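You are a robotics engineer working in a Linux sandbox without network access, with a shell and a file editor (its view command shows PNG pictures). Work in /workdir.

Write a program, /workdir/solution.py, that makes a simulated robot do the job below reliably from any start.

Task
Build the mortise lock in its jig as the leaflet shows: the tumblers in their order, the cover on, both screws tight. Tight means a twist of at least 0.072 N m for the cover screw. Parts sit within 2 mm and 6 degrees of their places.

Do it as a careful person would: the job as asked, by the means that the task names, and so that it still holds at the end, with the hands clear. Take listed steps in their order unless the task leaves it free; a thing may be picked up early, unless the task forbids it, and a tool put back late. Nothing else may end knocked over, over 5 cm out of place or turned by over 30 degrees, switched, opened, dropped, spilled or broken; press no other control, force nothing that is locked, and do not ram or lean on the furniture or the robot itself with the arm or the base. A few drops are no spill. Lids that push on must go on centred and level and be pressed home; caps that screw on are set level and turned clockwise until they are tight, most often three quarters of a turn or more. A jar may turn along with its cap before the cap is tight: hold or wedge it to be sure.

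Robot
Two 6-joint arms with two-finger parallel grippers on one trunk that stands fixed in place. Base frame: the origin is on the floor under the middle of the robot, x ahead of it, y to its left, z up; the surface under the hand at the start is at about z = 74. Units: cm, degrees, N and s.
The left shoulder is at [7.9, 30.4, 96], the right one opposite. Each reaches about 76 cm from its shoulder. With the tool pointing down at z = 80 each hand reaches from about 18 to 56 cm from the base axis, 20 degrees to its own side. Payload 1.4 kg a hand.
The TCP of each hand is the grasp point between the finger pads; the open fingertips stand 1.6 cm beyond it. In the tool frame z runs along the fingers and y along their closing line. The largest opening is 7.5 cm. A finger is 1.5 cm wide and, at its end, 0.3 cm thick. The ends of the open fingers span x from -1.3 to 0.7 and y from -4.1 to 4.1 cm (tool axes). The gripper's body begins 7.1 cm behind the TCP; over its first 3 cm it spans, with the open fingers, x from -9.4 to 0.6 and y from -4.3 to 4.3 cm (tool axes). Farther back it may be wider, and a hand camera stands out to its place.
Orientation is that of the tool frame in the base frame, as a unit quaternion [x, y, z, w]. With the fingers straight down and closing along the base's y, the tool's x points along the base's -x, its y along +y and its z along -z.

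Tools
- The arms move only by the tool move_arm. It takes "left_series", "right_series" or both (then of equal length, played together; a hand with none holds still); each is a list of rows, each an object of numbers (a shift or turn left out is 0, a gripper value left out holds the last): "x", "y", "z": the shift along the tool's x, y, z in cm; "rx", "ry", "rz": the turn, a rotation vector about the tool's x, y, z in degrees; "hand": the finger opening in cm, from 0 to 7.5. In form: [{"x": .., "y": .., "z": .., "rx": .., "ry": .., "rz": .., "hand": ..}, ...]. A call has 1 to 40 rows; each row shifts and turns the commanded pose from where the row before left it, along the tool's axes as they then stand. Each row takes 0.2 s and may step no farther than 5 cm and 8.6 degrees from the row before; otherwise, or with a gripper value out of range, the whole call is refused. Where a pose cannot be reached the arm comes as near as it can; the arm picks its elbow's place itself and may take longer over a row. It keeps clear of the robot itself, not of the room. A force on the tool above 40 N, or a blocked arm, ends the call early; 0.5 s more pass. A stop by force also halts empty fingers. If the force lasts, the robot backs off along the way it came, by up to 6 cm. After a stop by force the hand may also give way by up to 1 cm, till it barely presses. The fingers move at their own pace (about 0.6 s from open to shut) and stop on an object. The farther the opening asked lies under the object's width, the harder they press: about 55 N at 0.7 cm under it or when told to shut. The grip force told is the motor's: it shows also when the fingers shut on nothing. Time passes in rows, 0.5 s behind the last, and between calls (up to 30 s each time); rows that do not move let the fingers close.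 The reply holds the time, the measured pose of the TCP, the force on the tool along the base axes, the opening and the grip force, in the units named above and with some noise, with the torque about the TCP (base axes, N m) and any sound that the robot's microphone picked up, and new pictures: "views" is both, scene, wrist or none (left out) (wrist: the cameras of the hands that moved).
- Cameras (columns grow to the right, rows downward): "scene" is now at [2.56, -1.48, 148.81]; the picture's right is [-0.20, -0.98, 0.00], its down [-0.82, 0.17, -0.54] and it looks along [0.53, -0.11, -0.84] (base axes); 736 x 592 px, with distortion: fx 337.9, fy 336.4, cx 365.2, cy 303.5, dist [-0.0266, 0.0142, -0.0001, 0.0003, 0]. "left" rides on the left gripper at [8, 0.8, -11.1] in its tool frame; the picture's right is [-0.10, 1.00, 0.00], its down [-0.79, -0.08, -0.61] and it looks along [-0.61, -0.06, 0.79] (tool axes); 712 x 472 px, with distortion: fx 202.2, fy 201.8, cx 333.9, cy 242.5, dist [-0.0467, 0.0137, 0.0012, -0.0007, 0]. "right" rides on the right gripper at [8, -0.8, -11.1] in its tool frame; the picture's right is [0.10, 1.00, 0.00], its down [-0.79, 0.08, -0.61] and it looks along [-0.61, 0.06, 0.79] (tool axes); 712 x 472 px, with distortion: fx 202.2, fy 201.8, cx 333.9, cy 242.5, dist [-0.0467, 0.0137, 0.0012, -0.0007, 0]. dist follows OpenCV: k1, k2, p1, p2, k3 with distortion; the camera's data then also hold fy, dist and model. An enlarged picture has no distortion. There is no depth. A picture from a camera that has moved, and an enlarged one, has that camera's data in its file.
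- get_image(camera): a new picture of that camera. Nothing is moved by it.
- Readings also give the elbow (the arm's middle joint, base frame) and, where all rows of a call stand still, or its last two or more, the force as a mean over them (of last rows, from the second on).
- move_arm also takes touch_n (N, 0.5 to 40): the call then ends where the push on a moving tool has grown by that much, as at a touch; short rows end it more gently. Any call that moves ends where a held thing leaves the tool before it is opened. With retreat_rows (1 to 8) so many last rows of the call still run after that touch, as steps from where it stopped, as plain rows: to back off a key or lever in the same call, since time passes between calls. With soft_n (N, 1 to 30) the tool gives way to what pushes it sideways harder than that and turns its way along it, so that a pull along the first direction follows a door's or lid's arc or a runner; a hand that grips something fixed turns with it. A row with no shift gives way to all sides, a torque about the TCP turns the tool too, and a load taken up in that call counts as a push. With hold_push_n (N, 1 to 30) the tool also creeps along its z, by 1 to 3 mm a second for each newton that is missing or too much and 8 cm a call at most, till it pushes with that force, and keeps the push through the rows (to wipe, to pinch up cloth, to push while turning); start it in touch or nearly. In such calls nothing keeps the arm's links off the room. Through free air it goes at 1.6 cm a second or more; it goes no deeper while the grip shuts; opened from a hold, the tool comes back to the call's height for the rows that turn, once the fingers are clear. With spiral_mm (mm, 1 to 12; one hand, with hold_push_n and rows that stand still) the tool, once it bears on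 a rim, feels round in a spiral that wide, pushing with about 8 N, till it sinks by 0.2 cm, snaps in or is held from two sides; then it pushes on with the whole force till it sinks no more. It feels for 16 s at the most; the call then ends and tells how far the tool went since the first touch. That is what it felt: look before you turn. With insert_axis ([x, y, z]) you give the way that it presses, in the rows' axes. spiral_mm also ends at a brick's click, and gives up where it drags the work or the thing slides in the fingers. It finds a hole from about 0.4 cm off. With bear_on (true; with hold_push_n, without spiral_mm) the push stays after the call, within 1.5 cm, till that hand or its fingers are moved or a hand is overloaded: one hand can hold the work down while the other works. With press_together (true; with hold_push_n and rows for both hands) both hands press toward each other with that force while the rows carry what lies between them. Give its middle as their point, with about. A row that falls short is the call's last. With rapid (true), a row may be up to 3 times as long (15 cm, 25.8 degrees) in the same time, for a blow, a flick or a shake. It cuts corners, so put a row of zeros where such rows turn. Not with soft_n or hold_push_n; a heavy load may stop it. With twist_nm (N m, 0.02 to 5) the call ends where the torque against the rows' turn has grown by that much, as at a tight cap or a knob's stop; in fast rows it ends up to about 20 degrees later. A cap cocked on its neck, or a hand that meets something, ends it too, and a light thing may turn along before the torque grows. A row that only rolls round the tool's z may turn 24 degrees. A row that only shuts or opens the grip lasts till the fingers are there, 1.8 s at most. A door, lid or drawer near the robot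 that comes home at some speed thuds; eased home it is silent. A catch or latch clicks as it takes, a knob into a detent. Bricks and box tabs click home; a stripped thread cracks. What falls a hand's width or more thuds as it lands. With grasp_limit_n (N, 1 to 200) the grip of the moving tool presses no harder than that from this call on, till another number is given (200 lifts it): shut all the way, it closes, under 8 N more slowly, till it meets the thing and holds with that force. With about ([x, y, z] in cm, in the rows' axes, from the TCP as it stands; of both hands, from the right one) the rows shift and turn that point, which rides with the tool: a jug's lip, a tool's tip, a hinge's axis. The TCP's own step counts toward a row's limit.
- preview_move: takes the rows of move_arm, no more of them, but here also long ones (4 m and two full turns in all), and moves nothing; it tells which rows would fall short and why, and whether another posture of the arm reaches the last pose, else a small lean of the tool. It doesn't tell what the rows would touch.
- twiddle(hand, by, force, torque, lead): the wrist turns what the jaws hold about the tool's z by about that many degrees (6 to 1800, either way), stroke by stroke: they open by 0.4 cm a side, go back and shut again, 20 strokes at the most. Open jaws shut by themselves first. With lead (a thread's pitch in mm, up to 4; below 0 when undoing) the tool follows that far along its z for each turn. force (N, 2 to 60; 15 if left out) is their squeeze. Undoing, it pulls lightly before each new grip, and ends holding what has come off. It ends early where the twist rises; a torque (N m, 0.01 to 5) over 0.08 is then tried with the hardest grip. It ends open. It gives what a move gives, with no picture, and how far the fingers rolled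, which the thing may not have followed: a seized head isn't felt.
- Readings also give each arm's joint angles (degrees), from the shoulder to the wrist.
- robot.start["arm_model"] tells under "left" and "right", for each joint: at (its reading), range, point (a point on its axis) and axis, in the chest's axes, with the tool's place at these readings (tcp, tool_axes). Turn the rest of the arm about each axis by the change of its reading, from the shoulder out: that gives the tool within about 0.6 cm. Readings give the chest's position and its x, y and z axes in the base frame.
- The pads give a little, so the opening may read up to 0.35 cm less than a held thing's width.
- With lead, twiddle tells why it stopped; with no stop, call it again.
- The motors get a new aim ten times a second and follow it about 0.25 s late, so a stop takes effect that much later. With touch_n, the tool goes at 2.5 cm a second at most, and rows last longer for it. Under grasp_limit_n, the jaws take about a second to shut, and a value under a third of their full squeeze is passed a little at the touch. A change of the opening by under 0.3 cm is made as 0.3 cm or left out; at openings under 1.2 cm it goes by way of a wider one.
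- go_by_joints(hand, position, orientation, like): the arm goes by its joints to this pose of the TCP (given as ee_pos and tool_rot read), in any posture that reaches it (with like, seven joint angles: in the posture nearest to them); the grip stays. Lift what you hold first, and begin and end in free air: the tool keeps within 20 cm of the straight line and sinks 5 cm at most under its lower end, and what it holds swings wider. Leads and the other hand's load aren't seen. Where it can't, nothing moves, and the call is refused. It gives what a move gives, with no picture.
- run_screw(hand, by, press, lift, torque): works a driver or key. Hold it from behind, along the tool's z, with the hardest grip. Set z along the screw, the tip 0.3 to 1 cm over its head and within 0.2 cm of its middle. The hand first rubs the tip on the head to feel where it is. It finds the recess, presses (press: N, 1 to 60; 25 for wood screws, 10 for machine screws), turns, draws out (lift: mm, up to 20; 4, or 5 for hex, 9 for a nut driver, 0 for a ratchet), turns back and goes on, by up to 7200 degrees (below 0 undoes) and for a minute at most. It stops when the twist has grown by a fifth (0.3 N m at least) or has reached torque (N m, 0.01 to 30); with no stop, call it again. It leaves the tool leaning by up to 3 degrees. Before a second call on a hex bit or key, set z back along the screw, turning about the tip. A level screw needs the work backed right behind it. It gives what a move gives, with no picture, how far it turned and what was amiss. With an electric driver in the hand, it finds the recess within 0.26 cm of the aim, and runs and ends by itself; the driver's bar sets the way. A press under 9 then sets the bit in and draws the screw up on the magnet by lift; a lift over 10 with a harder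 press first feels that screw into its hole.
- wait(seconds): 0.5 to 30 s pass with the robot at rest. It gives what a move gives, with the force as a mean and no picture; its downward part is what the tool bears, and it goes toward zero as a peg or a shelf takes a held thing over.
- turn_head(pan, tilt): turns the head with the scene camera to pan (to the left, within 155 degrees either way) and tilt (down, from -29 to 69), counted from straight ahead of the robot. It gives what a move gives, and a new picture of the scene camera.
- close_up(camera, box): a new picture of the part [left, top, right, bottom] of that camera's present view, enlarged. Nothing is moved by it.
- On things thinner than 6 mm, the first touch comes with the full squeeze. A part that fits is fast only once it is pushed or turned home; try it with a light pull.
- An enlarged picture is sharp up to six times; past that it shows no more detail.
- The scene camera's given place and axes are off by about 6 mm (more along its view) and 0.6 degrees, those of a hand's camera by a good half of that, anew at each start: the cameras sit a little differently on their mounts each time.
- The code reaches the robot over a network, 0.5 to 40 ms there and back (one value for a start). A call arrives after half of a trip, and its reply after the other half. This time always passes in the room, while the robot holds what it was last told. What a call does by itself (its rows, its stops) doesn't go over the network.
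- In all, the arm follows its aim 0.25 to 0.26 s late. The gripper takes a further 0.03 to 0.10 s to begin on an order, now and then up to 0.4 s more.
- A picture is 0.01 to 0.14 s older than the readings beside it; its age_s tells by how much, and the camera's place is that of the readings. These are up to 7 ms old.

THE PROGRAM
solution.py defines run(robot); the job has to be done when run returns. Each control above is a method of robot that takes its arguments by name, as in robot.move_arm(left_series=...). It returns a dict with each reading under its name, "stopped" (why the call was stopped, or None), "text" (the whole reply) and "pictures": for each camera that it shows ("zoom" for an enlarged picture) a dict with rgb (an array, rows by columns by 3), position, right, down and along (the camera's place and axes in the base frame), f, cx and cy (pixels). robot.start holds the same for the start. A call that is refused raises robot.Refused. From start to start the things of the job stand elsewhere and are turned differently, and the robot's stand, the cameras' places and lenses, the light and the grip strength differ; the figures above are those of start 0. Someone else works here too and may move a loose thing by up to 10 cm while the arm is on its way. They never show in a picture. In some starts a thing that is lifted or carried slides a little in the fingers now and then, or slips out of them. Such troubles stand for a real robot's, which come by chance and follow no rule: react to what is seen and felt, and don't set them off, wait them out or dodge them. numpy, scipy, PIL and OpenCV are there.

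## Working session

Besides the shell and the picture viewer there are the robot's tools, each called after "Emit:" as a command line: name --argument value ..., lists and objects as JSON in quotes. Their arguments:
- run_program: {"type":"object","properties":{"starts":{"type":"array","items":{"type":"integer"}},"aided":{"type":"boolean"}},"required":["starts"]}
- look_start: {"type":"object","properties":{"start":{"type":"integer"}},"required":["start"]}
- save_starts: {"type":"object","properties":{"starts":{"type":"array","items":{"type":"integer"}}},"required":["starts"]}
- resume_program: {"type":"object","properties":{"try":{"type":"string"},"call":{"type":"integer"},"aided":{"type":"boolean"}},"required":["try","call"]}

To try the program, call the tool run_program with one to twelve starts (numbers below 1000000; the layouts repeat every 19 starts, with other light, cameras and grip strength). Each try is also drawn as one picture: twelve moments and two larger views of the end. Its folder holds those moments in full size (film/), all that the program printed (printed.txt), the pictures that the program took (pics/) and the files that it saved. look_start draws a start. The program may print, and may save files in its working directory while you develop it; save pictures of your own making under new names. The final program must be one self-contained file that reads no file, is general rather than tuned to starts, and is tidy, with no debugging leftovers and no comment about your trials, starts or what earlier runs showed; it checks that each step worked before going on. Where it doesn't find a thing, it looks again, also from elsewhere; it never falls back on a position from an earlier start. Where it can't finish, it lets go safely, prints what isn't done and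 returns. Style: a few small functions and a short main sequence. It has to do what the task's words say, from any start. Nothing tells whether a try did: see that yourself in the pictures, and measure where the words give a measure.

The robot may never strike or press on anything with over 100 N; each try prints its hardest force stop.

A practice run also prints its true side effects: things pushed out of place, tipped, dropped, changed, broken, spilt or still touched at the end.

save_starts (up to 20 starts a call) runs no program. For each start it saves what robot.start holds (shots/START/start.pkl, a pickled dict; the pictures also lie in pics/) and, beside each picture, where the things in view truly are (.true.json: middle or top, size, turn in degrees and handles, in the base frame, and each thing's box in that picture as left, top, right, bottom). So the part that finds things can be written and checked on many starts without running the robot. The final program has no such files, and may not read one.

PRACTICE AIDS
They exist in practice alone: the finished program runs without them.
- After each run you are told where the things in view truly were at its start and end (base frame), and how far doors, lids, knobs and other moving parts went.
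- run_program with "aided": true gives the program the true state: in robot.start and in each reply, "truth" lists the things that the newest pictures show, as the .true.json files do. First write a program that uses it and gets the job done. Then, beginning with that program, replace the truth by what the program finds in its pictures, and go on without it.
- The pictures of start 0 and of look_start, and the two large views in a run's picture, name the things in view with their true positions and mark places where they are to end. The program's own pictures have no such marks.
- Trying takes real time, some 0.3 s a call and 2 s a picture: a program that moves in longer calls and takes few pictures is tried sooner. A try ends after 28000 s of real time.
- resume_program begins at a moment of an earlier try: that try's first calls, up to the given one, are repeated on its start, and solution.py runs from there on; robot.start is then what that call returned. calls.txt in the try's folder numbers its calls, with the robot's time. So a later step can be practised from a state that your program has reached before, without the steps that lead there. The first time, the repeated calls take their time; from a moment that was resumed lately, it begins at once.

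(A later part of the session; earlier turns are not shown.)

```bash
cd /workdir/dev; cat v_geom.py; cat v_parts.py | sed -n 1,70p
```

```text
from functools import cached_property
from itertools import product

import cv2
import numpy as np
from numpy.linalg import inv
from scipy.optimize import least_squares
from scipy.spatial import ConvexHull
from scipy.spatial.transform import Rotation


# ---------------------------------------------------------------- poses (4 x 4 matrices, cm and degrees)

def shift(x=0.0, y=0.0, z=0.0):
    T = np.eye(4)
    T[:3, 3] = x, y, z
    return T


def turn(x=0.0, y=0.0, z=0.0):
    T = np.eye(4)
    T[:3, :3] = cv2.Rodrigues(np.radians([x, y, z]).astype(float))[0]
    return T


def apply(T, points):
    return np.asarray(points, float) @ T[:3, :3].T + T[:3, 3]


def carry(T, balls):
    """Balls (x, y, z, radius) under each of a stack of poses."""
    points = balls[..., :3] @ T[..., :3, :3].swapaxes(-1, -2) + T[..., None, :3, 3]
    return np.concatenate([points, np.broadcast_to(balls[..., 3:4], (*points.shape[:-1], 1))], -1)


def rotvec(T):
    return Rotation.from_matrix(T[..., :3, :3]).as_rotvec(degrees=True)


def standing_on(base):
    """A turn that makes this direction point down."""
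    return turn(y=np.degrees(np.arccos(-base[2].clip(-1, 1)))) @ turn(z=-np.degrees(np.arctan2(base[1], base[0])))


def as_pose(six):
    return shift(*six[:3]) @ turn(*six[3:])


def as_six(T):
    return np.concatenate([T[..., :3, 3], rotvec(T)], -1)


def yaw_of(T):
    return np.degrees(np.arctan2(T[1, 0] - T[0, 1], T[0, 0] + T[1, 1]))


def wrap(angle):
    return (angle + 180) % 360 - 180


def norm(v):
    return float(np.linalg.norm(v))


# ---------------------------------------------------------------- shapes made of convex pieces

def box(x0, x1, y0, y1, z0, z1):
    return np.array([(x, y, z) for x in (x0, x1) for y in (y0, y1) for z in (z0, z1)], float)


def lathe(x, y, *rings, sides=24):
    """Upright round body through rings given as (radius, z)."""
    a = np.arange(sides) * 2 * np.pi / sides
    return np.vstack([np.c_[x + r * np.cos(a), y + r * np.sin(a), np.full(sides, z)] for r, z in rings])


def disc(x, y, r, z0, z1, sides=24):
    return lathe(x, y, (r, z0), (r, z1), sides=sides)


def rod(*rings, sides=16):
    """Round body along x through rings given as (radius, x)."""
    return lathe(0, 0, *rings, sides=sides)[:, [2, 0, 1]]


def plate(outline, z0, z1):
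    return np.array([(x, y, z) for x, y in outline for z in (z0, z1)], float)


def hull(points):
    """Face planes of a convex piece, and its edges with the normals to either side."""
    h = ConvexHull(points)
    ends, normals = [], []
    for i, (corners, others) in enumerate(zip(h.simplices, h.neighbors)):
        for k, j in enumerate(others):
            if i < j and h.equations[i, :3] @ h.equations[j, :3] < 0.9999:
                ends.append(np.delete(corners, k))
                normals.append((h.equations[i, :3], h.equations[j, :3]))
    return np.unique(h.equations.round(6), axis=0), np.array(ends), np.array(normals)


def ray_span(planes, points, eye):
    """The stretch of each sight line, from the point (0) to the eye (1), that lies inside a convex piece."""
    height = points @ planes[:, :3].T + planes[:, 3]
    slope = planes[:, :3] @ eye + planes[:, 3] - height
    t = -height / np.where(np.abs(slope) < 1e-9, 1e-9, slope)
    return np.where(slope < 0, t, 0).max(1).clip(0), np.where(slope >= 0, t, 1).min(1).clip(None, 1)


class Shape:
    """A rigid thing. Each piece is a cloud of corner points, or a tuple of such a cloud and the holes in it.

    colours names each piece's colour; the last name also goes for the remaining pieces.
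    """

    def __init__(self, *pieces, colours='grey'):
        self.colours = (colours.split() + colours.split()[-1:] * len(pieces))[:len(pieces)]
        self.pieces, self.clouds = [], []
        corners, ends, normals, hollow = [], [], [], []
        for piece in pieces:
            clouds = piece if isinstance(piece, tuple) else (piece,)
            self.clouds.append(clouds)
            self.pieces.append([])
            for k, cloud in enumerate(clouds):
                planes, e, n = hull(cloud)
                self.pieces[-1].append(planes)
                ends.append(e + sum(map(len, corners)))
                normals.append(n)
                hollow += [k > 0] * len(e)
                corners.append(cloud)
        self.corners, self.ends, self.normals = np.vstack(corners), np.vstack(ends), np.vstack(normals)
        self.hollow = np.array(hollow)
        self.crease = (self.normals[:, 0] * self.normals[:, 1]).sum(1) < 0.85
        self.points = np.insert(self.corners, 3, 0, 1)  # the corners as balls without size
        self.middle = (self.corners.min(0) + self.corners.max(0)) / 2
        self.radius = np.linalg.norm(self.corners - self.middle, axis=1).max()

    @cached_property
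    def inside(self):
        """Points strewn through the shape."""
        points = np.random.default_rng(0).uniform(self.corners.min(0), self.corners.max(0), (400, 3))
        return points[self.gaps(points, 1) < 0.05]

    @cached_property
    def skin(self):
        """Points along the shape's edges."""
        return np.vstack([np.linspace(a, b, int(norm(b - a) / 0.3) + 2) for a, b in self.corners[self.ends]])

    @cached_property
    def bases(self):
        """The directions that may point down when the shape has come to rest: its -z, then those after a tumble."""
        solids, faces = [clouds[0] for clouds in self.clouds], hull(self.corners)[0]
        centre = np.average([cloud.mean(0) for cloud in solids], 0, [ConvexHull(cloud).volume for cloud in solids])
        heights = -(faces[:, :3] @ centre + faces[:, 3])
        stable = ((centre + heights[:, None] * faces[:, :3]) @ faces[:, :3].T + faces[:, 3]).max(1) < 0.002
        bases = [(0, 0, -1)]
        for k in np.argsort(heights):
            if stable[k] and heights[k] < 2.6 * heights.min() and (np.array(bases) @ faces[k, :3]).max() < 0.8:
                bases.append(faces[k, :3])
        return np.array(bases, float)

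    def hides(self, points, eye, slack=0.03):
        """Which points (in the shape's frame) the shape hides from the eye; the eye's own housing does not count."""
        hidden = np.zeros(len(points), bool)
        sight = eye - points
        reach = np.linalg.norm(sight, axis=1)
        sight /= reach[:, None]
        for (body, *holes), (cloud, *_) in zip(self.pieces, self.clouds):
            middle = cloud.mean(0)
            near = np.linalg.norm(np.cross(middle - points, sight), axis=1) < np.linalg.norm(cloud - middle, axis=1).max()
            i = np.flatnonzero(near & ~hidden)
            if len(i):
                a, b = ray_span(body, points[i], eye)
                inside = (b - a).clip(0) * (b < 1)
                for hole in holes:
                    c, d = ray_span(hole, points[i], eye)
                    inside -= (np.minimum(b, d) - np.maximum(a, c)).clip(0)
                hidden[i] = (inside * reach[i] > 0.001) & (b * reach[i] > slack)
        return hidden

    def gaps(self, points, reach):
        """At least how far points (in the shape's frame) are from the shape, up to reach; negative inside it."""
        gap = np.full(len(points), float(reach))
        near = np.flatnonzero(np.linalg.norm(points - self.middle, axis=1) < self.radius + reach)
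        for (planes, *_), (cloud, *_) in zip(self.pieces, self.clouds):
            i = near[((points[near] > cloud.min(0) - reach) & (points[near] < cloud.max(0) + reach)).all(1)]
            gap[i] = np.minimum(gap[i], (points[i] @ planes[:, :3].T + planes[:, 3]).max(1))
        return gap

    def depth(self, points):
        """How deep in the shape the deepest of some points (in its frame) lies; negative outside it and in its holes."""
        def beyond(planes):
            return (points @ planes[:, :3].T + planes[:, 3]).max(1)
        return max(np.min([-beyond(body), *map(beyond, holes)], 0).max() for body, *holes in self.pieces)

    def samples(self, eye, spacing):
        """Places on the edges that face the eye: corner numbers and the fraction between them."""
        a, b = self.corners[self.ends[:, 0]], self.corners[self.ends[:, 1]]
        facing = np.einsum('ekj,ej->ek', self.normals, eye - a) > 0
        shown = np.where(self.hollow, self.crease, (facing[:, 0] != facing[:, 1]) | self.crease & facing[:, 0])
        total = np.r_[0, np.cumsum(np.linalg.norm(b - a, axis=1) * shown)]
        along = np.arange(spacing / 2, total[-1], spacing)
        e = np.searchsorted(total, along) - 1
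        return self.ends[e], ((along - total[e]) / (total[e + 1] - total[e]))[:, None]

    def edges(self, eye, spacing):
        """Visible edge points and their directions."""
        ends, t = self.samples(eye, spacing)
        a, b = self.corners[ends[:, 0]], self.corners[ends[:, 1]]
        points = a + t * (b - a)
        seen = ~self.hides(points, eye)
        return points[seen], ((b - a) / np.linalg.norm(b - a, axis=1)[:, None])[seen]


def clearance(items, balls, reach=3.0):
    """For each set of balls (x, y, z, radius), its least gap to the placed shapes, up to reach."""
    flat = balls.reshape(-1, 4)
    gap = np.full(len(flat), reach)
    for (shape, T), chosen in product(items, (flat[:, 3] < 0.5, flat[:, 3] >= 0.5)):
        radii = flat[chosen, 3]
        gap[chosen] = np.minimum(gap[chosen], shape.gaps(apply(inv(T), flat[chosen, :3]), reach + radii.max(initial=0)) - radii)
    return gap.reshape(balls.shape[:-1]).min(-1)


def rests_on(items, shape, T):
    """Whether a placed shape about touches one of the others, and reaches into none."""
    return -0.7 < max(max(other.depth(apply(inv(U) @ T, np.vstack([shape.skin, shape.inside]))),
                           shape.depth(apply(inv(T) @ U, other.skin))) for other, U in items) < 0.3


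# ---------------------------------------------------------------- pictures and edge fitting

# log(red / green) and log(blue / green) of the colours on the bench
HUES = dict(mat=(-0.49, -0.25), blue=(-0.4, 0.47), grey=(0, 0), green=(-1.0, -0.62), red=(0.9, -0.1), gold=(0.15, -0.6))


class View:
    """An undistorted picture with its camera's pose."""

    def __init__(self, picture, pose=None):
        self.rgb = np.ascontiguousarray(picture['rgb'])
        self.f, self.centre = picture['f'], np.array([picture['cx'], picture['cy']])
        self.size = np.array(self.rgb.shape[1::-1])
        self.pose = camera_pose(picture) if pose is None else pose

    @cached_property
    def smooth(self):
        return cv2.GaussianBlur(np.sqrt(self.rgb.astype(np.float32) + 12) * 16, (0, 0), 0.9)

    @cached_property
    def colours(self):
        """A mask for each colour's name. Glare passes for gold too, and grey takes in all from black to white."""
        rgb = cv2.GaussianBlur(self.rgb, (0, 0), 0.8)
        log, light = np.log(rgb + np.float32(8)), rgb.max(2)
        u, v = log[..., 0] - log[..., 1], log[..., 2] - log[..., 1]
        nearest = np.argmin([(u - a) ** 2 + (v - b) ** 2 for a, b in HUES.values()], 0)
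        masks = {name: nearest == k for k, name in enumerate(HUES)}
        grey = masks['grey'] | (light < 28) & (nearest < 2)
        return dict(masks, grey=grey, black=grey & (light < 85), dark=grey & (light < 150), steel=grey & (light > 70),
                    white=grey & (light > 130), gold=masks['gold'] | grey & (light > 200) & (v < -0.12), ground=nearest < 2)

    def pixels(self, points):
        v = apply(inv(self.pose), points)
        return v[..., :2] / np.maximum(v[..., 2:], 0.1) * self.f + self.centre

    def sight(self, pixels):
        flat = (np.asarray(pixels, float) - self.centre) / self.f
        return np.concatenate([flat, np.ones_like(flat[..., :1])], -1) @ self.pose[:3, :3].T

    def on_level(self, pixels, z):
        ray = self.sight(pixels)
        return self.pose[:3, 3] + ray * (z - self.pose[2, 3]) / ray[..., 2:]

    def holds(self, pixels, margin=3):
        return ((pixels > margin) & (pixels < self.size - 1 - margin)).all(-1)

    def scale(self, point):
        """Pixels per cm at a point."""
        return self.f / max(apply(inv(self.pose), point)[2], 1.0)

    def steps(self, pixels, normals, reach):
        """Strength of the colour step at each whole offset along the normals."""
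        offsets = np.arange(-reach - 1, reach + 2)
        line = pixels[:, None] + offsets[None, :, None] * normals[:, None]
        across = normals[:, None, ::-1] * [1, -1]
        profile = sum(cv2.remap(self.smooth, (line + k * across).astype(np.float32), None, cv2.INTER_LINEAR,
                                borderMode=cv2.BORDER_REPLICATE) for k in (-2, 0, 2)) / 3
        return np.linalg.norm(profile[:, 2:] - profile[:, :-2], axis=2) / 2


def camera_pose(picture):
    T = shift(*picture['position'])
    T[:3, :3] = Rotation.from_matrix(np.c_[picture['right'], picture['down'], picture['along']]).as_matrix()
    return T


def image_normals(view, points, directions):
    pixels = view.pixels(points)
    tangent = view.pixels(points + 0.01 * directions) - pixels
    return pixels, tangent[:, ::-1] * [1, -1] / (np.linalg.norm(tangent, axis=1)[:, None] + 1e-9)


def edge_candidates(view, pixels, normals, reach, keep=5):
    """Offsets and strengths of the clearest picture edges across each model edge point."""
    step = view.steps(pixels, normals, reach)
    left, mid, right = step[:, :-2], step[:, 1:-1], step[:, 2:]
    offset = np.arange(1 - reach, reach) + (0.5 * (right - left) / np.maximum(2 * mid - left - right, 1e-6)).clip(-1, 1)
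    strength = ((mid >= left) & (mid > right)) * mid ** 2 / (mid ** 2 + 25) * mid ** 0.25 / 2
    best = np.argsort(-strength, axis=1)[:, :keep]
    return np.take_along_axis(offset, best, 1), np.take_along_axis(strength, best, 1)


def shown(view, points, blockers):
    """Which points the view shows past the blockers."""
    seen = view.holds(view.pixels(points))
    for shape, T in blockers:
        seen[seen] = ~shape.hides(apply(inv(T), points[seen]), apply(inv(T), view.pose[:3, 3]))
    return seen


def visible_edges(view, items, blockers=(), spacing=5):
    """Edge points and directions (base frame) of placed shapes that the view shows past the blockers."""
    points, directions = [], []
    for shape, T in items:
        P, D = shape.edges(apply(inv(T), view.pose[:3, 3]), spacing / view.scale(apply(T, shape.middle)))
        P, D = apply(T, P), D @ T[:3, :3].T
        seen = shown(view, P, [(other, U) for other, U in [*items, *blockers] if other is not shape or U is not T])
        points.append(P[seen])
        directions.append(D[seen])
    return np.vstack(points), np.vstack(directions)


def moved(M, items):
    return [(shape, M @ T) for shape, T in items]


def edge_field(view, shrink):
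    """Direction of the picture's edges, as doubled angles weighted by a saturating strength."""
    small = cv2.resize(view.smooth, None, fx=1 / shrink, fy=1 / shrink, interpolation=cv2.INTER_AREA)
    gx, gy = cv2.Sobel(small, -1, 1, 0) / 8, cv2.Sobel(small, -1, 0, 1) / 8
    xx, yy, xy = (gx * gx).sum(2), (gy * gy).sum(2), (gx * gy).sum(2)
    return cv2.GaussianBlur(np.dstack([xx - yy, 2 * xy]) / (xx + yy + 30)[..., None], (0, 0), 0.8)


def doubled(normals):
    return np.c_[normals[:, 0] ** 2 - normals[:, 1] ** 2, 2 * normals[:, 0] * normals[:, 1]]


def slide(field, shrink, pixels, weights, r):
    """The weighted sum of a shrunk field's channels at some pixels, for each of their shifts by up to r of its cells."""
    spots = np.round((pixels + 0.5) / shrink - 0.5).astype(int)
    low = spots.min(0)
    width, height = spots.max(0) - low + 1
    stamp = np.zeros((height, width, field.shape[2]), np.float32)
    np.add.at(stamp, (spots[:, 1] - low[1], spots[:, 0] - low[0]), weights)
    area = cv2.warpAffine(field, np.c_[np.eye(2), r - low], (width + 2 * r, height + 2 * r), flags=cv2.INTER_NEAREST)
    return cv2.matchTemplate(area, stamp, cv2.TM_CCORR)


def search(view, items, reach, blockers=(), rolls=(0,), zooms=(1,)):
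    """A rigid shift (base frame) that lays placed shapes onto the picture, within reach cm across the view."""
    P, D = visible_edges(view, items, blockers, 4)
    if len(P) < 12:
        return np.eye(4)
    middle, eye = P.mean(0), view.pose[:3, 3]
    scale, sight = view.scale(middle), (middle - eye) / norm(middle - eye)
    shrink = int(np.clip(round(scale / 22), 2, 4))
    field, r, found = edge_field(view, shrink), int(reach * scale / shrink) + 1, []
    for roll, zoom in product(rolls, zooms):
        M = shift(*(eye + (middle - eye) / zoom)) @ turn(*(sight * roll)) @ shift(*-middle)
        pixels, normals = image_normals(view, apply(M, P), D @ M[:3, :3].T)
        _, score, _, at = cv2.minMaxLoc(slide(field, shrink, pixels, doubled(normals), r))
        found.append((score, shift(*view.pose[:3, :2] @ (np.array(at) - r) * shrink / scale / zoom) @ M))
    return max(found, key=lambda f: f[0])[1]


def fit(views, items, frame, slack, spread=4.0, blockers=(), expected=None):
    """Move placed shapes as one until their edges lie on the pictures' edges, starting about spread pixels off.

    slack is how far (three shifts, three turns, along the axes of frame) they may be from where they are
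    expected. Returns the move (base frame) and how well their edges are found (0 to 1).
    """
    M, stiffness = np.eye(4), np.diag(1 / np.square(slack))
    expected = frame if expected is None else expected
    for wide, narrow in (spread, spread / 2), (spread / 2, 1.2), (1.5, 1.0):
        F, J, offset, strength = M @ frame, [], [], []
        for view in views:
            P, D = visible_edges(view, moved(M, items), blockers)
            if len(P):
                pixels, normals = image_normals(view, P, D)
                G = np.stack([((view.pixels(P + axis * 1e-3) - pixels) * normals).sum(1) * 1e3 for axis in F[:3, :3].T], 1)
                J.append(np.c_[G, np.radians(np.cross(apply(inv(F), P), G))])
                o, s = edge_candidates(view, pixels, normals, int(2.5 * wide + 3))
                offset.append(o)
                strength.append(s)
        if sum(map(len, J)) < 12:
            return M, 0.0
        J, offset, strength, x = np.vstack(J), np.vstack(offset), np.vstack(strength), np.zeros(6)
        pull = stiffness @ as_six(inv(expected) @ F)
        for sigma in np.geomspace(wide, narrow, 14):
            like = strength * np.exp(-0.5 * ((offset - (J @ x)[:, None]) / sigma) ** 2)
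            total = like.sum(1)
            w = total / (total + 0.35) / (1 + sigma) ** 2
            A = J.T @ (J * w[:, None]) + stiffness
            x = np.linalg.solve(A, J.T @ (w * (like * offset).sum(1) / (total + 1e-9)) - pull)
        M = F @ as_pose(x) @ inv(frame)
    return M, float(np.mean(total / (total + 0.1)))


def locate(views, items, frame, slack, blockers, reach, turns=(np.eye(4),), spread=5, **scope):
    """Like fit, but tried also from the best matches within reach cm, for each of some turns about the frame's origin."""
    turns = [shift(*frame[:3, 3]) @ rotation @ shift(*-frame[:3, 3]) for rotation in turns]
    starts = [search(views[0], moved(M, items), reach, blockers, **scope) @ M for M in turns]
    if norm((starts[0] @ frame - frame)[:3, 3]) * views[0].scale(frame[:3, 3]) > spread:
        starts.insert(0, np.eye(4))
    if len(views) > 1:
        sight = (frame - views[0].pose)[:3, 3]
        starts += [shift(*sight * depth / norm(sight)) @ starts[-1] for depth in (-reach, reach)]
    fits = [fit(views, moved(M, items), M @ frame, slack, spread, blockers, frame) for M in starts]
    k = np.argmax([quality + 0.02 * (k == 0) for k, (_, quality) in enumerate(fits)])
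    return fits[k][0] @ starts[k], fits[k][1]

TABLE, BOARD, FLOOR = 74.0, 74.5, 75.05  # heights of the mat, the blue boards and the case's floor


def sticker(x0, x1, y0, y1, z):
    return box(x0, x1, y0, y1, z, z + 0.002)


def tumbler(neck, colour):
    outline = [(x, s * y) for x, y in ((-4.4, 0.6), (-4, 1.1), (-2, 1.1), (0, 0.8), (0.4, 0.69), (0.69, 0.4), (0.8, 0))
               for s in (-1, 1)]
    z = 0.278, 0.28
    return Shape((plate(outline, *z), disc(0, 0, 0.335, *z, 16), box(-3.73, -2.98, -0.365, 0.365, *z),
                  box(-2.98, -2.5, neck - 0.15, neck + 0.15, *z), box(-2.5, -1.8, -0.6, 0.6, *z)), colours=colour)


SWITCH = Shape(box(-1, 1, -0.5, 0.5, 0, 1.3), box(-0.8, -0.4, -0.2, 0.2, 1.3, 1.43), colours='green red')
MOTOR = Shape(plate(rounded(-0.2, 1.4, -0.9, 0.9, 0.15), 0, 1.3), plate(rounded(-1.4, -0.2, -0.89, 0.89, 0.22), 0, 1.16),
              disc(0.8, 0, 0.3, 1.3, 1.42, 12), sticker(-1.15, -0.45, -0.6, 0.6, 1.16), colours='steel black gold white')
LATCH = Shape(np.array([(x, y, z) for y in (-1.2, 1.2) for x, z in ((0, 0), (0, 1.45), (-2.18, 1.45), (-3.3, 0.2), (-3.3, 0))]),
              box(0, 4.41, -0.345, 0.345, 0, 0.64), box(4.41, 4.8, -1, 1, 0, 1.35), colours='gold grey')
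SPRING = Shape(rod((0.6, -1.4), (0.6, 1.4)) + [0, 0, 0.6], colours='dark')
FOLLOWER = Shape(disc(0, 0, 1.135, 0.6, 1.85), disc(0, 0, 0.8, 0, 0.6),
                 (lathe(0, 0, (0.8, 1.85), (0.8, 2.11), (0.715, 2.2)), box(-0.5, 0.5, -0.5, 0.5, 2.19, 2.2)),
                 plate([(-0.48, 1), (0.48, 1), (0.215, 3.58), (-0.215, 3.58)], 1.13, 1.65), colours='gold')
CAM = Shape((disc(0, 0, 0.8, 0, 1.43), disc(0, 0, 0.335, 0, 1.43, 12)), box(-0.33, 0.33, -1.8, -0.7, 0, 0.61), colours='red')
ROCKER = Shape((disc(0, 0, 0.745, 0, 1.43), disc(0, 0, 0.335, 0, 1.43, 12)),
               plate([(-0.33, 0.65), (0.33, 0.65), (0.3, 2.71), (0, 3), (-0.3, 2.71)], 0, 0.5), colours='dark')
DEADBOLT = Shape(box(-3.4, 0, -1.7, 1.7, 0, 1.47), box(1.61, 2.11, -0.25, 0.25, 0.27, 1.45),
                 (box(0, 6.4, -1.5, 1.5, 0.268, 0.27), box(4.86, 5.88, -0.33, 0.33, 0.268, 0.27)))
COVER = Shape((plate(rounded(-4.88, 4.9, -8.8, 8.8, 0.33), 0.198, 0.2),
               *[disc(x, y, r, 0.198, 0.2, 12) for (x, y), r in zip([*SCREW_HOLES, (3.7, 7.8), (2.2, -4.6)], (0.3, 0.3, 0.34, 0.34))]),
              (disc(1, 1.6, 1.34, 0.2, 1.39), disc(1, 1.6, 0.835, 0.2, 1.39)), sticker(-3.42, -1.01, -6.02, -1, 0.2),
              colours='grey grey white')
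# A screw that lies on the bench looks thinner than it is, for its flanks mirror the ground.
SCREW, SCREW_GLINT = (Shape(lathe(0, 0, (shank - 0.06, 0), (shank, 0.1), (shank, 1.4), sides=12), disc(0, 0, head, 1.4, 1.76, 12))
                      for shank, head in ((0.235, 0.44), (0.2, 0.37)))
RECESS = 0, 0, 1.76  # the mouth of a screw's recess
RACK_BLOCK = Shape(box(-3.5, 3.5, -13.7, 5.3, -7, 0), colours='gold')
LOCK = Shape(*JIG.clouds[:1], *CASE.clouds, *JIG.clouds[1:], colours=' '.join(JIG.colours[:1] + CASE.colours + JIG.colours[1:]))
STAND, TABLETOP = Shape(box(-20, 17, -45, 45, 79, 86.5)), Shape(box(0, 120, -120, 120, -70, 0))
OUT_OF_REACH = Shape(box(73, 120, -120, 120, 0, 0.1)), shift(z=TABLE)

# The driver's frame lies in its top, the rack's in the mouth of the driver's hole.
TIP = shift(z=-22.25)
BIT = Shape(disc(0, 0, 0.335, -19.85, -13.4, 12), lathe(0, 0, (0.295, -19.85), (0.295, -21.55), (0.07, -22.25), sides=12))
DRIVER = Shape(np.vstack([plate(rounded(-2.1, 2.1, -2.1, 2.1, 0.6), -10.3, -0.45), plate(rounded(-1.7, 1.7, -1.7, 1.7, 0.25), -10.75, 0)]),
               lathe(0, 0, (1.43, -10.75), (1.43, -12.6), (0.65, -13.4)), *BIT.clouds,
               box(-3.05, 2.05, -0.38, 0.38, -12.18, -11.34), *[box(-1.3, 1.3, y, y + 0.002, -9.38, -2.97) for y in (-2.102, 2.1)],
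               colours='red black grey grey red black')
RACK = Shape((box(-3.5, 3.5, -13.7, 5.3, -7, 0), disc(0, 0, 0.52, -6, 0, 12)),
             lathe(0, -8.2, (1, 2.3), (1.6, 10), (1.16, 12.5), sides=12), colours='gold')
LEAFLET_FOOT = Shape(apply(turn(y=31), box(0, 0.3, -21, 21, 0, 5)) + [0, 0, 0.2])
LEAFLET = Shape(apply(turn(y=31), box(0, 0.3, -21, 21, 0, 30)) + [0, 0, 0.2], box(0, 19, -21, 21, 0, 0.3))

# The gripper, in the tool frame. A finger is given by cuts (z, x0, x1, y0, y1); its y counts from its pad.
FINGER_CUTS = np.array([(-5, -9.4, 0.45, 0.3, 2.4), (-3, -6, 0.44, 0.11, 1.54), (-1.14, -3.3, 0.44, 0.05, 0.76), (1.6, -0.72, 0.4, 0.01, 0.28)])
FINGERS = [Shape(*[np.vstack([box(*cut[1:], cut[0], cut[0])[::2] for cut in FINGER_CUTS[k:k + 2]]) * [1, s, 1] for k in range(3)])
           for s in (1, -1)]
PALM = Shape(box(-9.6, 0.5, -4.5, 4.5, -8.2, -5), disc(-4.4, 0, 3.2, -27, -8.2, 8))
CAMERA = Shape(np.vstack([box(7, 9.8, -2, 2, -13.1, -10.3), box(-2, -1, -1, 1, -13, -11)]))
PINCH = shift(-0.15, 0, 1.3)

# For keeping clear of things the gripper is a set of balls (x, y, z, radius, share of the opening).
BALLS = np.array([
    *[(x, s * y, z, 0.13, s / 2) for z, count in [*product((1.47, -1.14, -2, -3, -4, -5), [5]), *product(np.arange(1.3, -1, -0.17), [2])]
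      for x0, x1, y0, y1 in [[np.interp(z, FINGER_CUTS[:, 0], column) for column in FINGER_CUTS.T[1:]]]
      for x, y, s in product(np.linspace(x0 + 0.15, x1 - 0.12, count), (y0 + 0.13, y1 - 0.13), (1, -1))],
    *[(x, y, -6.6, 1.9, 0) for x, y in product((-8.3, -5.8, -3.3, -0.8), (-3.3, 0, 3.3))],
    *[(-4.4, 0, z, 3.6, 0) for z in (-10, -14, -18, -22, -25)], (4, 0, -12, 1.2, 0), (8.4, -0.8, -11.7, 1.7, 0), (8.4, 0.8, -11.7, 1.7, 0)])
```

```bash
cd /workdir/dev; cat v_drive.py; cat v_arm.py
```

```text
# ---------------------------------------------------------------- driving the screws

DRIVEN = 0.4  # how high a screw's tip is in the lock once its head bears on the cover
CLEAR = 8.2  # how far the driver is raised to clear its rack
WEIGHT = 4.6  # the driver's, in N
PRESSES = 14  # how often the driver is tried on one screw


def ease_of_driving(cell, arm, screw, G):
    """ease for each turn of the driver over a screw (rows) and each grasp on it (columns)."""
    poses = cell.lock @ shift(*screw.seat[:2, 3], -1) @ inv(TIP) @ screw.same
    return ease(cell, arm, cell.driver, poses[:, None], G, np.full(len(G), 4.2))


def plan_driver(cell):
    """The best arm and grasp for the driver."""
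    driver = cell.driver
    G, widths, _ = driver.grasps
    merit = np.array([ease(cell, arm, driver, driver.pose, G, widths + driver.opening)
                      + sum(ease_of_driving(cell, arm, screw, G).max(0) for screw in cell.screws) for arm in cell.arms])
    if not np.isfinite(merit).any():
        raise Setback('the driver cannot be reached')
    side, k = np.unravel_index(merit.argmax(), merit.shape)
    return cell.arms[side], G[k]


def sight_driver(cell, arm, view=None):
    """Note how the driver sits in the fingers, where it turns easily about their closing line; returns its pose."""
    held = arm.load[0][1]
    arm.load = [(DRIVER, shift(held[0, 3], 0, held[2, 3]) @ turn(y=np.degrees(np.arctan2(held[0, 2], held[2, 2]))))]
    return check_load(cell, arm, cell.driver, [view or arm.look(*load_view(arm))], (0, -5, 5, -10, 10, -16, 16),
                      (0.15, 0.01, 0.15, 0.1, 5, 0.1))


def leave_driver(arm):
    """Open the hand and take it off the driver: back along the fingers or, where the arm can't do that, up."""
    arm.grip(7.5)
    arm.load = []
    try:
        arm.move(arm.tool() @ shift(z=-10), pace=2)
    except Setback:
        arm.lift(10)


def take_driver(cell):
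    """Close in on the driver, looking twice, and grip it. Returns the arm."""
    driver = cell.driver
    if driver.pose is None:
        take_stock(cell)
    arm, G = plan_driver(cell)
    travel(cell, arm, arm.joints_for(driver.pose @ G @ shift(z=-10)), hand=7.5)
    for reach, back in (3, 4), (1, 0):
        T, quality = refine([arm.look(driver.middle, 11)], DRIVER, driver.pose, shift(*driver.middle), (1, 1, 0.5, 1.5, 1.5, 5),
                            cell.blockers(but=driver), reach)
        if quality < 0.55:
            driver.pose = None
            raise Setback('the driver is not where it was')
        driver.pose = T
        arm.move(T @ G @ shift(z=-back), pace=2)
    arm.move(T @ G)
    arm.grip(0)
    if abs(arm.width - 4.2) > 0.3:
        leave_driver(arm)
        raise Setback('the fingers did not close on the driver')
    arm.load, arm.unborne, driver.pose, driver.origin = [(DRIVER, inv(arm.tool()) @ T)], WEIGHT, None, T
    return arm


def draw_out(cell, arm):
    """Draw the held driver straight up out of its rack. It binds there unless the wrist is braced for its weight."""
    driver, last = cell.driver, -np.inf
    for _ in range(18):
        height = (arm.tool() - tool_for(arm, driver.origin))[2, 3]
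        say('  draw',arm.unborne,((arm.tool()-tool_for(arm,driver.origin))@arm.tip)[:3,3],rotvec(arm.tool()@inv(tool_for(arm,driver.origin))),arm.reply[arm.side+'_ft_force'],arm.reply[arm.side+'_ft_torque']) # DEBUG
        if height > CLEAR - 0.6 and (sight_driver(cell, arm) - driver.origin)[2, 3] > driver.entry + 0.8:
            driver.origin = None
            return
        try:
            if arm.unborne:
                arm.bear(arm.unborne)
                arm.unborne = 0
                continue
            if height < min(last + 0.3, driver.entry):
                arm.move(arm.tool() @ turn(y=-2))
            arm.move(tool_for(arm, driver.origin, min(height + 0.8 + height / 5, CLEAR + 0.2)))
            last = height
        except Blocked:
            arm.unborne = WEIGHT / 2
    raise Setback('the driver does not come out of its rack')


def sight_bit(cell, arm, screw):
    """Let the other camera look at the bit and the screw from two sides, and note where both are."""
    other, head, driver = arm.other, apply(screw.pose, RECESS), arm.tool() @ arm.load[0][1]
    views = watch(cell, [other], head + [0, 0, 1.5], 4.5)
    post_observer(cell, arm, arm.q, np.linspace(head - [0, 0, 0.3], head + [0, 0, 4], 5), views[0].pose[:3, 3])
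    views += watch(cell, [other], head + [0, 0, 1.5], 4.5)
    fits = [refine(views, DRIVER, driver, driver @ TIP, (0.5, 0.5, 0.4, 0.7, 0.7, 0.5), cell.things(), reach) for reach in (0.8, 2)]
    seen, quality = max(fits, key=lambda f: f[1])
    if quality < 0.55:
        raise Setback('the bit is not to be seen')
    arm.nudge(shift(*((seen - driver) @ TIP)[:3, 3]) @ arm.tool())
    tips = [cell.lock @ shift(*screw.seat[:2, 3], DRIVEN + z) for z in (0, 0.25, 0.5, 0.75)]
    fits = [refine(views, SCREW, T, T, (0.05, 0.05, 0.12, 4, 4, 1), cell.blockers(but=screw), 0.1) for T in tips]
    fits.append(refine(views, SCREW, tips[-1], tips[-1], (0.1, 0.1, 0.2, 8, 8, 1), cell.blockers(but=screw), 0.3, LEANS[:9]))
    screw.pose = max(fits, key=lambda f: f[1])[0]


def run_in(arm, bit_at, depth):
    """Set the bit in and press, which starts the driver, while the screw goes in by depth. Tells whether the clutch clicked."""
    arm.press((bit_at(-0.3), (0, 0, -2)), (bit_at(-0.45 - depth), (0, 0, -12.5)), sink=(arm.tool() - bit_at(-0.1))[2, 3])
    heard = arm.reply['text']
    for _ in range(4):
        if 'click' not in heard:
            arm.drive([{}] * 12)
            heard += arm.reply['text']
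    say('  drive','click' in heard,heard.count('clock'),((arm.tool()-bit_at(0))@arm.tip)[:3,3],rotvec(arm.tool()@inv(bit_at(0))),arm.reply[arm.side+'_ft_force']) # DEBUG
    arm.follow(np.linspace(arm.command, arm.q, 4))
    heard += arm.reply['text']
    bit = arm.tool() @ arm.tip
    arm.move(shift(*bit[:3, 3]) @ turn(z=6) @ shift(*-bit[:3, 3]) @ arm.tool())  # untwisted, the bit lets go of the head
    arm.lift(0.6)
    arm.lift(1.2)
    return 'click' in heard


def tighten(cell, arm, screw):
    """Press the driver onto a screw, if this hold on it allows that, till its clutch clicks and the head bears on the cover."""
    def bit_at(height):
        return tool_for(arm, shift(*apply(screw.pose, RECESS)) @ inv(TIP) @ rotation, height)
    merit = ease_of_driving(cell, arm, screw, inv(arm.load[0][1])[None])[:, 0]
    if not np.isfinite(merit).any():
        return
    rotation, clicked = turn(z=yaw_of(cell.lock)) @ screw.same[merit.argmax()], False
    travel(cell, arm, arm.joints_for(bit_at(3.5), spare=3))
    post_observer(cell, arm, arm.reach(bit_at(1.3)), apply(screw.pose, np.linspace((0, 0, 1.5), (0, 0, 6), 5)))
    while True:
        sight_driver(cell, arm)
        arm.settle(bit_at(0), 0.25, 0.3, above=1.3)
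        sight_bit(cell, arm, screw)
        say('  screw',as_six(inv(cell.lock)@screw.pose),as_six(arm.load[0][1])) # DEBUG
        depth = (inv(cell.lock) @ screw.pose)[2, 3] - DRIVEN
        screw.tight, screw.presses = clicked and depth < 0.15, screw.presses + 1
        if screw.tight or screw.presses > PRESSES:
            return arm.move(bit_at(3.5))
        if arm.settle(bit_at(0), 0.08, 0.22, above=0.4, tries=12):
            clicked = run_in(arm, bit_at, max(depth, 0))
        else:
            arm.lift(1.5)


def find_hole(cell, arm):
    """Look at the rack from a step back, and feel for its hole with the bit, which slides forward as it lands."""
    driver = cell.driver
    travel(cell, arm, arm.joints_for(tool_for(arm, cell.rack @ shift(x=-10) @ driver.seat, CLEAR + 0.5)))
    view = arm.look(apply(cell.rack, (0, -3, 3)), 12)
    sight_driver(cell, arm, view)
    rack, quality = refine([view], RACK, cell.rack, cell.rack, (1, 1, 0.1, 0.5, 0.5, 5), arm.body(), 3)
    if quality < 0.45:
        raise Setback('the rack is not to be seen')
    cell.rack = rack
    for angle, distance in [(0, 0), *product(range(0, 360, 60), [0.55]), *product(range(0, 360, 30), [1.1])]:
        home = shift(*apply(turn(z=angle), (distance, 0, 0)) + rack[:3, 3] - [0.25, 0, 0]) @ turn(z=yaw_of(rack)) @ driver.seat
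        arm.move(tool_for(arm, home, CLEAR), pace=2)
        arm.settle(tool_for(arm, home, driver.entry), 0.15, 0.3, above=0.6)
        for depth, sink in (2, 1.0), (3, 0):
            arm.press((tool_for(arm, home, driver.entry - depth), (0, 0, -0.5)), sink=sink)
            miss = ((arm.tool() - tool_for(arm, home, driver.entry)) @ arm.tip)[:3, 3]
            say('  rack',miss) # DEBUG
            if miss[2] < -1.2:
                driver.origin = home
                return
            if norm(miss[:2]) > 0.7:
                break
        arm.follow([arm.q])
    raise Setback('the driver does not go into its rack')


def put_driver_back(cell, arm):
    """Lower the driver into its rack, and let go."""
    driver = cell.driver
    if driver.origin is None:
        find_hole(cell, arm)
    for height in np.arange((arm.tool() - tool_for(arm, driver.origin))[2, 3] - 1, -1.4, -1.2):
        arm.move(tool_for(arm, driver.origin, max(height, -0.2)))
        say('  lower',((arm.tool()-tool_for(arm,driver.origin))@arm.tip)[:3,3],rotvec(arm.tool()@inv(tool_for(arm,driver.origin)))) # DEBUG
    arm.bear(-WEIGHT / 2)
    driver.pose = driver.origin
    leave_driver(arm)


# ---------------------------------------------------------------- the arms

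PLAY = np.array([0.25, 0.9, 0.2, 0.15, 0.2, 0.15])  # how far friction makes each joint trail its command
TAKE_UP = np.array([1, 10, 3, 1, 1, 1])  # how much of that builds up for each degree that it turns
GIVE = np.array([0.5, 0.75, 0.75, 4.6, 4.6, 4.6])  # how many degrees each joint yields to 1 N m
RUN_UP = np.array([0.7, -2, -1, 1.3, 1.3, 1.3])
TUCKED = np.array([0, 0, 95, 80, 90, 0])
BERTH = 4.5  # the gap that the arms keep between them, to begin with
# What an arm's readings miss: joint offsets, give per N m, the gripper's seat, the shoulder's place.
USUAL_ERRORS = np.r_[np.zeros(6), 0, 0.08, 0.03, 0.45, 0.2, 0, np.zeros(9)]
ERROR_SPREAD = np.r_[np.full(6, 2.0), 0.01, 0.04, 0.05, 0.3, 0.3, 0.01, np.full(3, 0.1), np.full(3, 0.3), 2, 2, 0.2]


class Arm:
    """One arm with its camera. Poses are true ones, as far as the arm's errors are known."""

    def __init__(self, robot, side):
        self.robot, self.side, self.lens = robot, side, robot.start['pictures'][side]
        self.chain = Chain(robot.start['arm_model'][side], np.array(robot.start['chest position']))
        self.read(robot.start)
        self.command, self.errors, self.fixes = self.q, USUAL_ERRORS, []
        self.eye = self.mount = inv(self.chain.pose(self.q)) @ camera_pose(self.lens)
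        self.parked = TUCKED + np.eye(6)[0] * np.sign(self.chain.points[0, 1]) * 80
        _, shoulder, elbow, wrist, motor, _ = self.chain.points
        lines = np.linspace(shoulder, elbow, 6)[1:], np.linspace(elbow, wrist, 6), np.array([motor, motor - 3 * self.chain.axes[4]])
        self.limbs = [np.insert(line, 3, radius, 1) for line, radius in zip(lines, (4.5, 4.5, 3.7))]
        self.shells = [Shape(np.vstack([box(-r, r, -r, r, -r, r) * 0.88 + p for *p, r in limb[[0, -1]]])) for limb in self.limbs]
        self.load = []  # the shape in the fingers, with its pose in the tool frame
        self.unborne = 0  # how much of its weight the joints have yet to take up
        self.other, self.berth = None, BERTH

    def read(self, reply):
        T = shift(*reply[self.side + '_ee_pos'])
        T[:3, :3] = Rotation.from_quat(reply[self.side + '_tool_rot']).as_matrix()
        self.take_pose(T, self.chain.angles(reply[self.side + '_joint angles']))
        self.width = reply[self.side + '_gripper_width']

    def take_pose(self, T, coarse):
        """Note the joint angles for a reading of the tool's pose, which is finer than theirs."""
        fine = self.chain.solve(T, coarse, 8)
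        self.q = fine if np.isfinite(fine).all() else coarse

    def drive(self, rows, **options):
        """Play rows. Both arms take in the readings, for an arm at rest creeps too."""
        self.reply = self.robot.move_arm(**{self.side + '_series': rows}, **options)
        self.read(self.reply)
        self.other.read(self.reply)

    @property
    def tip(self):
        """The point that is steered with care: the pinch of the fingers, or the bit of a held driver."""
        return next((held @ TIP for shape, held in self.load if shape is DRIVER), PINCH)

    def bend(self, q, errors):
        return errors[:6] + errors[6:12] * self.chain.torques(q)

    def links(self, q=None, errors=None):
        q, errors = self.q if q is None else q, self.errors if errors is None else errors
        return shift(*errors[18:]) @ self.chain.links(q + self.bend(q, errors))

    def tool_at(self, links, errors=None):
        return links[..., 5, :, :] @ self.chain.tool @ as_pose((self.errors if errors is None else errors)[12:18])

    def tool(self, q=None, errors=None):
        return self.tool_at(self.links(q, errors), errors)

    def joints_for(self, T, near=None, spare=0):
        q = self.chain.solve(shift(*-self.errors[18:]) @ T @ inv(as_pose(self.errors[12:18])), near, spare)
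        return q - self.bend(q - self.bend(q, self.errors), self.errors)

    def learn(self, seen):
        """Take in that the tool is now seen at this pose, and explain all such sightings by the arm's errors."""
        self.fixes.append((self.q, inv(seen)))
        q, undo = map(np.array, zip(*self.fixes))

        def misfit(x):
            miss = as_six(undo @ self.tool(q, USUAL_ERRORS + x * ERROR_SPREAD)) / np.repeat([0.08, 0.2], 3)
            return np.r_[(miss / (1 + miss ** 2 / 9) ** 0.25).ravel(), x]
        self.errors = USUAL_ERRORS + least_squares(misfit, (self.errors - USUAL_ERRORS) / ERROR_SPREAD, ftol=1e-4).x * ERROR_SPREAD

    def nudge(self, seen):
        """Take in where the fingertips are seen, for the moves near here."""
        self.errors = self.errors + np.r_[np.zeros(18), ((seen - self.tool()) @ PINCH)[:3, 3]]

    def hand(self, T=None):
        """The gripper's shapes, placed."""
        T = self.tool() if T is None else T
        return [(FINGERS[0], T @ shift(y=self.width / 2)), (FINGERS[1], T @ shift(y=-self.width / 2)), (PALM, T)]

    def body(self, q=None):
        """All of the arm's shapes and its load, placed."""
        links = self.links(q)
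        T = self.tool_at(links)
        return [*self.hand(T), (CAMERA, T), *zip(self.shells, links[1:]), *[(shape, T @ held) for shape, held in self.load]]

    def balls(self, q, width=None, loaded=True):
        """The gripper, the limbs and the load as balls, for each of a stack of joint angles."""
        links = self.links(q)
        T, limbs = self.tool_at(links), [carry(links[..., k, :, :], limb) for k, limb in enumerate(self.limbs, 1)]
        load = [carry(T @ held, shape.points) for shape, held in self.load * loaded]
        return np.concatenate([carry(T, gripper_balls(self.width if width is None else width)), *limbs, *load], -2)

    def follow(self, path, hand=None, touching=False, **options):
        """Lead the joints through path, a row for each entry, commanding them ahead by their play."""
        lead, last, rows = np.clip(self.command - self.q, -PLAY, PLAY), self.q, []
        for q in path:
            lead, last = np.clip(lead + TAKE_UP * (q - last), -PLAY, PLAY), q
            rows += self.rows(self.command, q + lead)
            self.command = q + lead
        if hand is not None:
            rows[0]['hand'] = float(hand)
        for i in range(0, len(rows), 40):
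            self.drive(rows[i:i + 40], **options)
            crowded = 'meet the other arm' in self.reply['text']
            if crowded or self.reply['stopped']:
                say('  BLOCKED',self.reply['text'][:700]) # DEBUG
                self.command, self.berth = self.q, self.berth + 1.5 * crowded
                raise Blocked('the %s arm was stopped: %s' % (self.side, self.reply['stopped'] or 'the other one is near'))
        if not touching:
            self.command = self.q + lead

    def rows(self, a, b):
        step = as_six(inv(self.chain.pose(a)) @ self.chain.pose(b))
        if norm(step[:3]) > 4.8 or norm(step[3:]) > 8.3 or np.abs(b - a).max() > 10:
            return self.rows(a, (a + b) / 2) + self.rows((a + b) / 2, b)
        return [dict(zip(('x', 'y', 'z', 'rx', 'ry', 'rz'), map(float, step)))]

    def glide(self, *stops, pace=3.5, **options):
        """Go through joint angles in turn, easing out of the start and into the end; pace is in cm a row."""
        stops = np.array([self.q, *stops])
        fine = np.vstack([np.linspace(a, b, 12, endpoint=False) for a, b in zip(stops, stops[1:])] + [stops[-1]])
        T = self.chain.pose(fine)
        steps = as_six(inv(T[:-1]) @ T[1:])
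        way = np.r_[0, np.cumsum(np.maximum(np.linalg.norm(steps[:, :3], axis=1), np.linalg.norm(steps[:, 3:], axis=1) / 1.8))]
        t = np.linspace(0, 1, int(1.25 * way[-1] / pace) + 3)[1:]
        t = way[-1] * (t + t * t * (3 - 2 * t)) / 2
        self.follow(np.stack([np.interp(t, way, joint) for joint in fine.T], 1), **options)

    def reach(self, T):
        q = self.joints_for(T, self.q, 4.5)
        if not np.isfinite(q).all():
            raise Setback('the %s arm cannot reach there' % self.side)
        return q

    def move(self, T, pace=1.0, **options):
        """A short, nearly straight move of the tool."""
        self.glide(self.reach(T), pace=pace, **options)

    def lift(self, height, **options):
        """Straight up or, where the joints don't allow that, up by the shoulder alone."""
        q = self.joints_for(shift(z=height) @ self.tool(), self.q, 4.5)
        self.glide(q if np.isfinite(q).all() else self.q + np.eye(6)[1] * height / self.levers()[1, 2], pace=1.0, **options)

    def levers(self):
        """How the tip moves for a degree of each joint."""
        T, axes, points = self.chain.joints(self.q)
        return np.radians(np.cross(axes, (T @ self.tip)[:3, 3] - points))

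    def settle(self, T, sideways, upright, above=0.0, tries=6):
        """Come to rest with the tip this near to a pose, or above it on the arc along which the shoulder lowers it there.

        The joints stick, so each try begins with a run-up that leaves their friction the same. Tells whether it got there.
        """
        for gain in [1] + [0.55] * (tries - 1) + [0]:
            miss, arc = ((T - self.tool()) @ self.tip)[:3, 3], self.levers()[1]
            aside = miss[:2] - (above > 0) * arc[:2] * miss[2] / arc[2]
            if not gain or norm(aside) < sideways and abs(miss[2] + above) < upright and norm(rotvec(inv(T) @ self.tool())) < 1.2:
                return norm(aside) < 2 * sideways
            goal = self.q + gain * (self.reach(shift(*arc * above / arc[2]) @ T) - self.q)
            self.follow(goal + np.outer([1, 1, 0.7, 0.45, 0.25, 0.1, 0], RUN_UP))

    def press(self, *stages, sink=0.0):
        """Sink by the shoulder alone, then aim at each pose in turn while pushing with the force that goes with it."""
        levers = self.levers()
        stops = [self.q - np.eye(6)[1] * sink / levers[1, 2]]
        stops += [self.reach(T) + GIVE * np.degrees(levers @ force) / 100 for T, force in stages]
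        ramps = [np.linspace(a, b, 5)[1:] for a, b in zip(stops, stops[1:])]
        self.follow(np.vstack([np.linspace(self.q, stops[0], int(abs(sink) / 0.65) + 2)[1:], stops[0], *ramps]), touching=True)

    def bear(self, weight):
        """Have the joints carry that much more weight at the tip from now on."""
        self.press((self.tool(), (0, 0, weight)))
        self.command = self.q

    def grip(self, width, force=200):
        self.drive([{'hand': float(width)}], grasp_limit_n=force)

    def look(self, point, radius):
        """An enlarged picture of what lies within radius of a point."""
        frame = frame_around(self.lens, apply(inv(self.tool() @ self.eye), point), radius)
        picture = self.robot.close_up(camera=self.side, box=frame)['pictures']['zoom']
        self.take_pose(camera_pose(picture) @ inv(self.mount), self.q)
        return View(picture, self.tool() @ self.eye)


class Setback(Exception):
    """A step did not come off."""


class Blocked(Setback):
    """An arm was stopped on its way, and has gone slack."""


def gripper_balls(width):
    return BALLS[:, :4] + np.multiply.outer(width, np.outer(BALLS[:, 4], [0, 1, 0, 0]))


def frame_around(lens, point, radius):
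    """The part of a camera's picture that shows the surroundings of a point given in its own frame."""
    flat, size = point[:2] / max(point[2], 1), np.array(lens['rgb'].shape[1::-1])
    flat = flat * np.polyval([lens['dist'][1], lens['dist'][0], 1], min(flat @ flat, 3))
    half = size / 2 / np.clip(size[1] / 2 * point[2] / radius / lens['f'], 1.1, 6)
    middle = np.clip(flat * lens['f'] + [lens['cx'], lens['cy']], half, size - half)
    return [int(v) for v in np.r_[middle - half, middle + half]]
```

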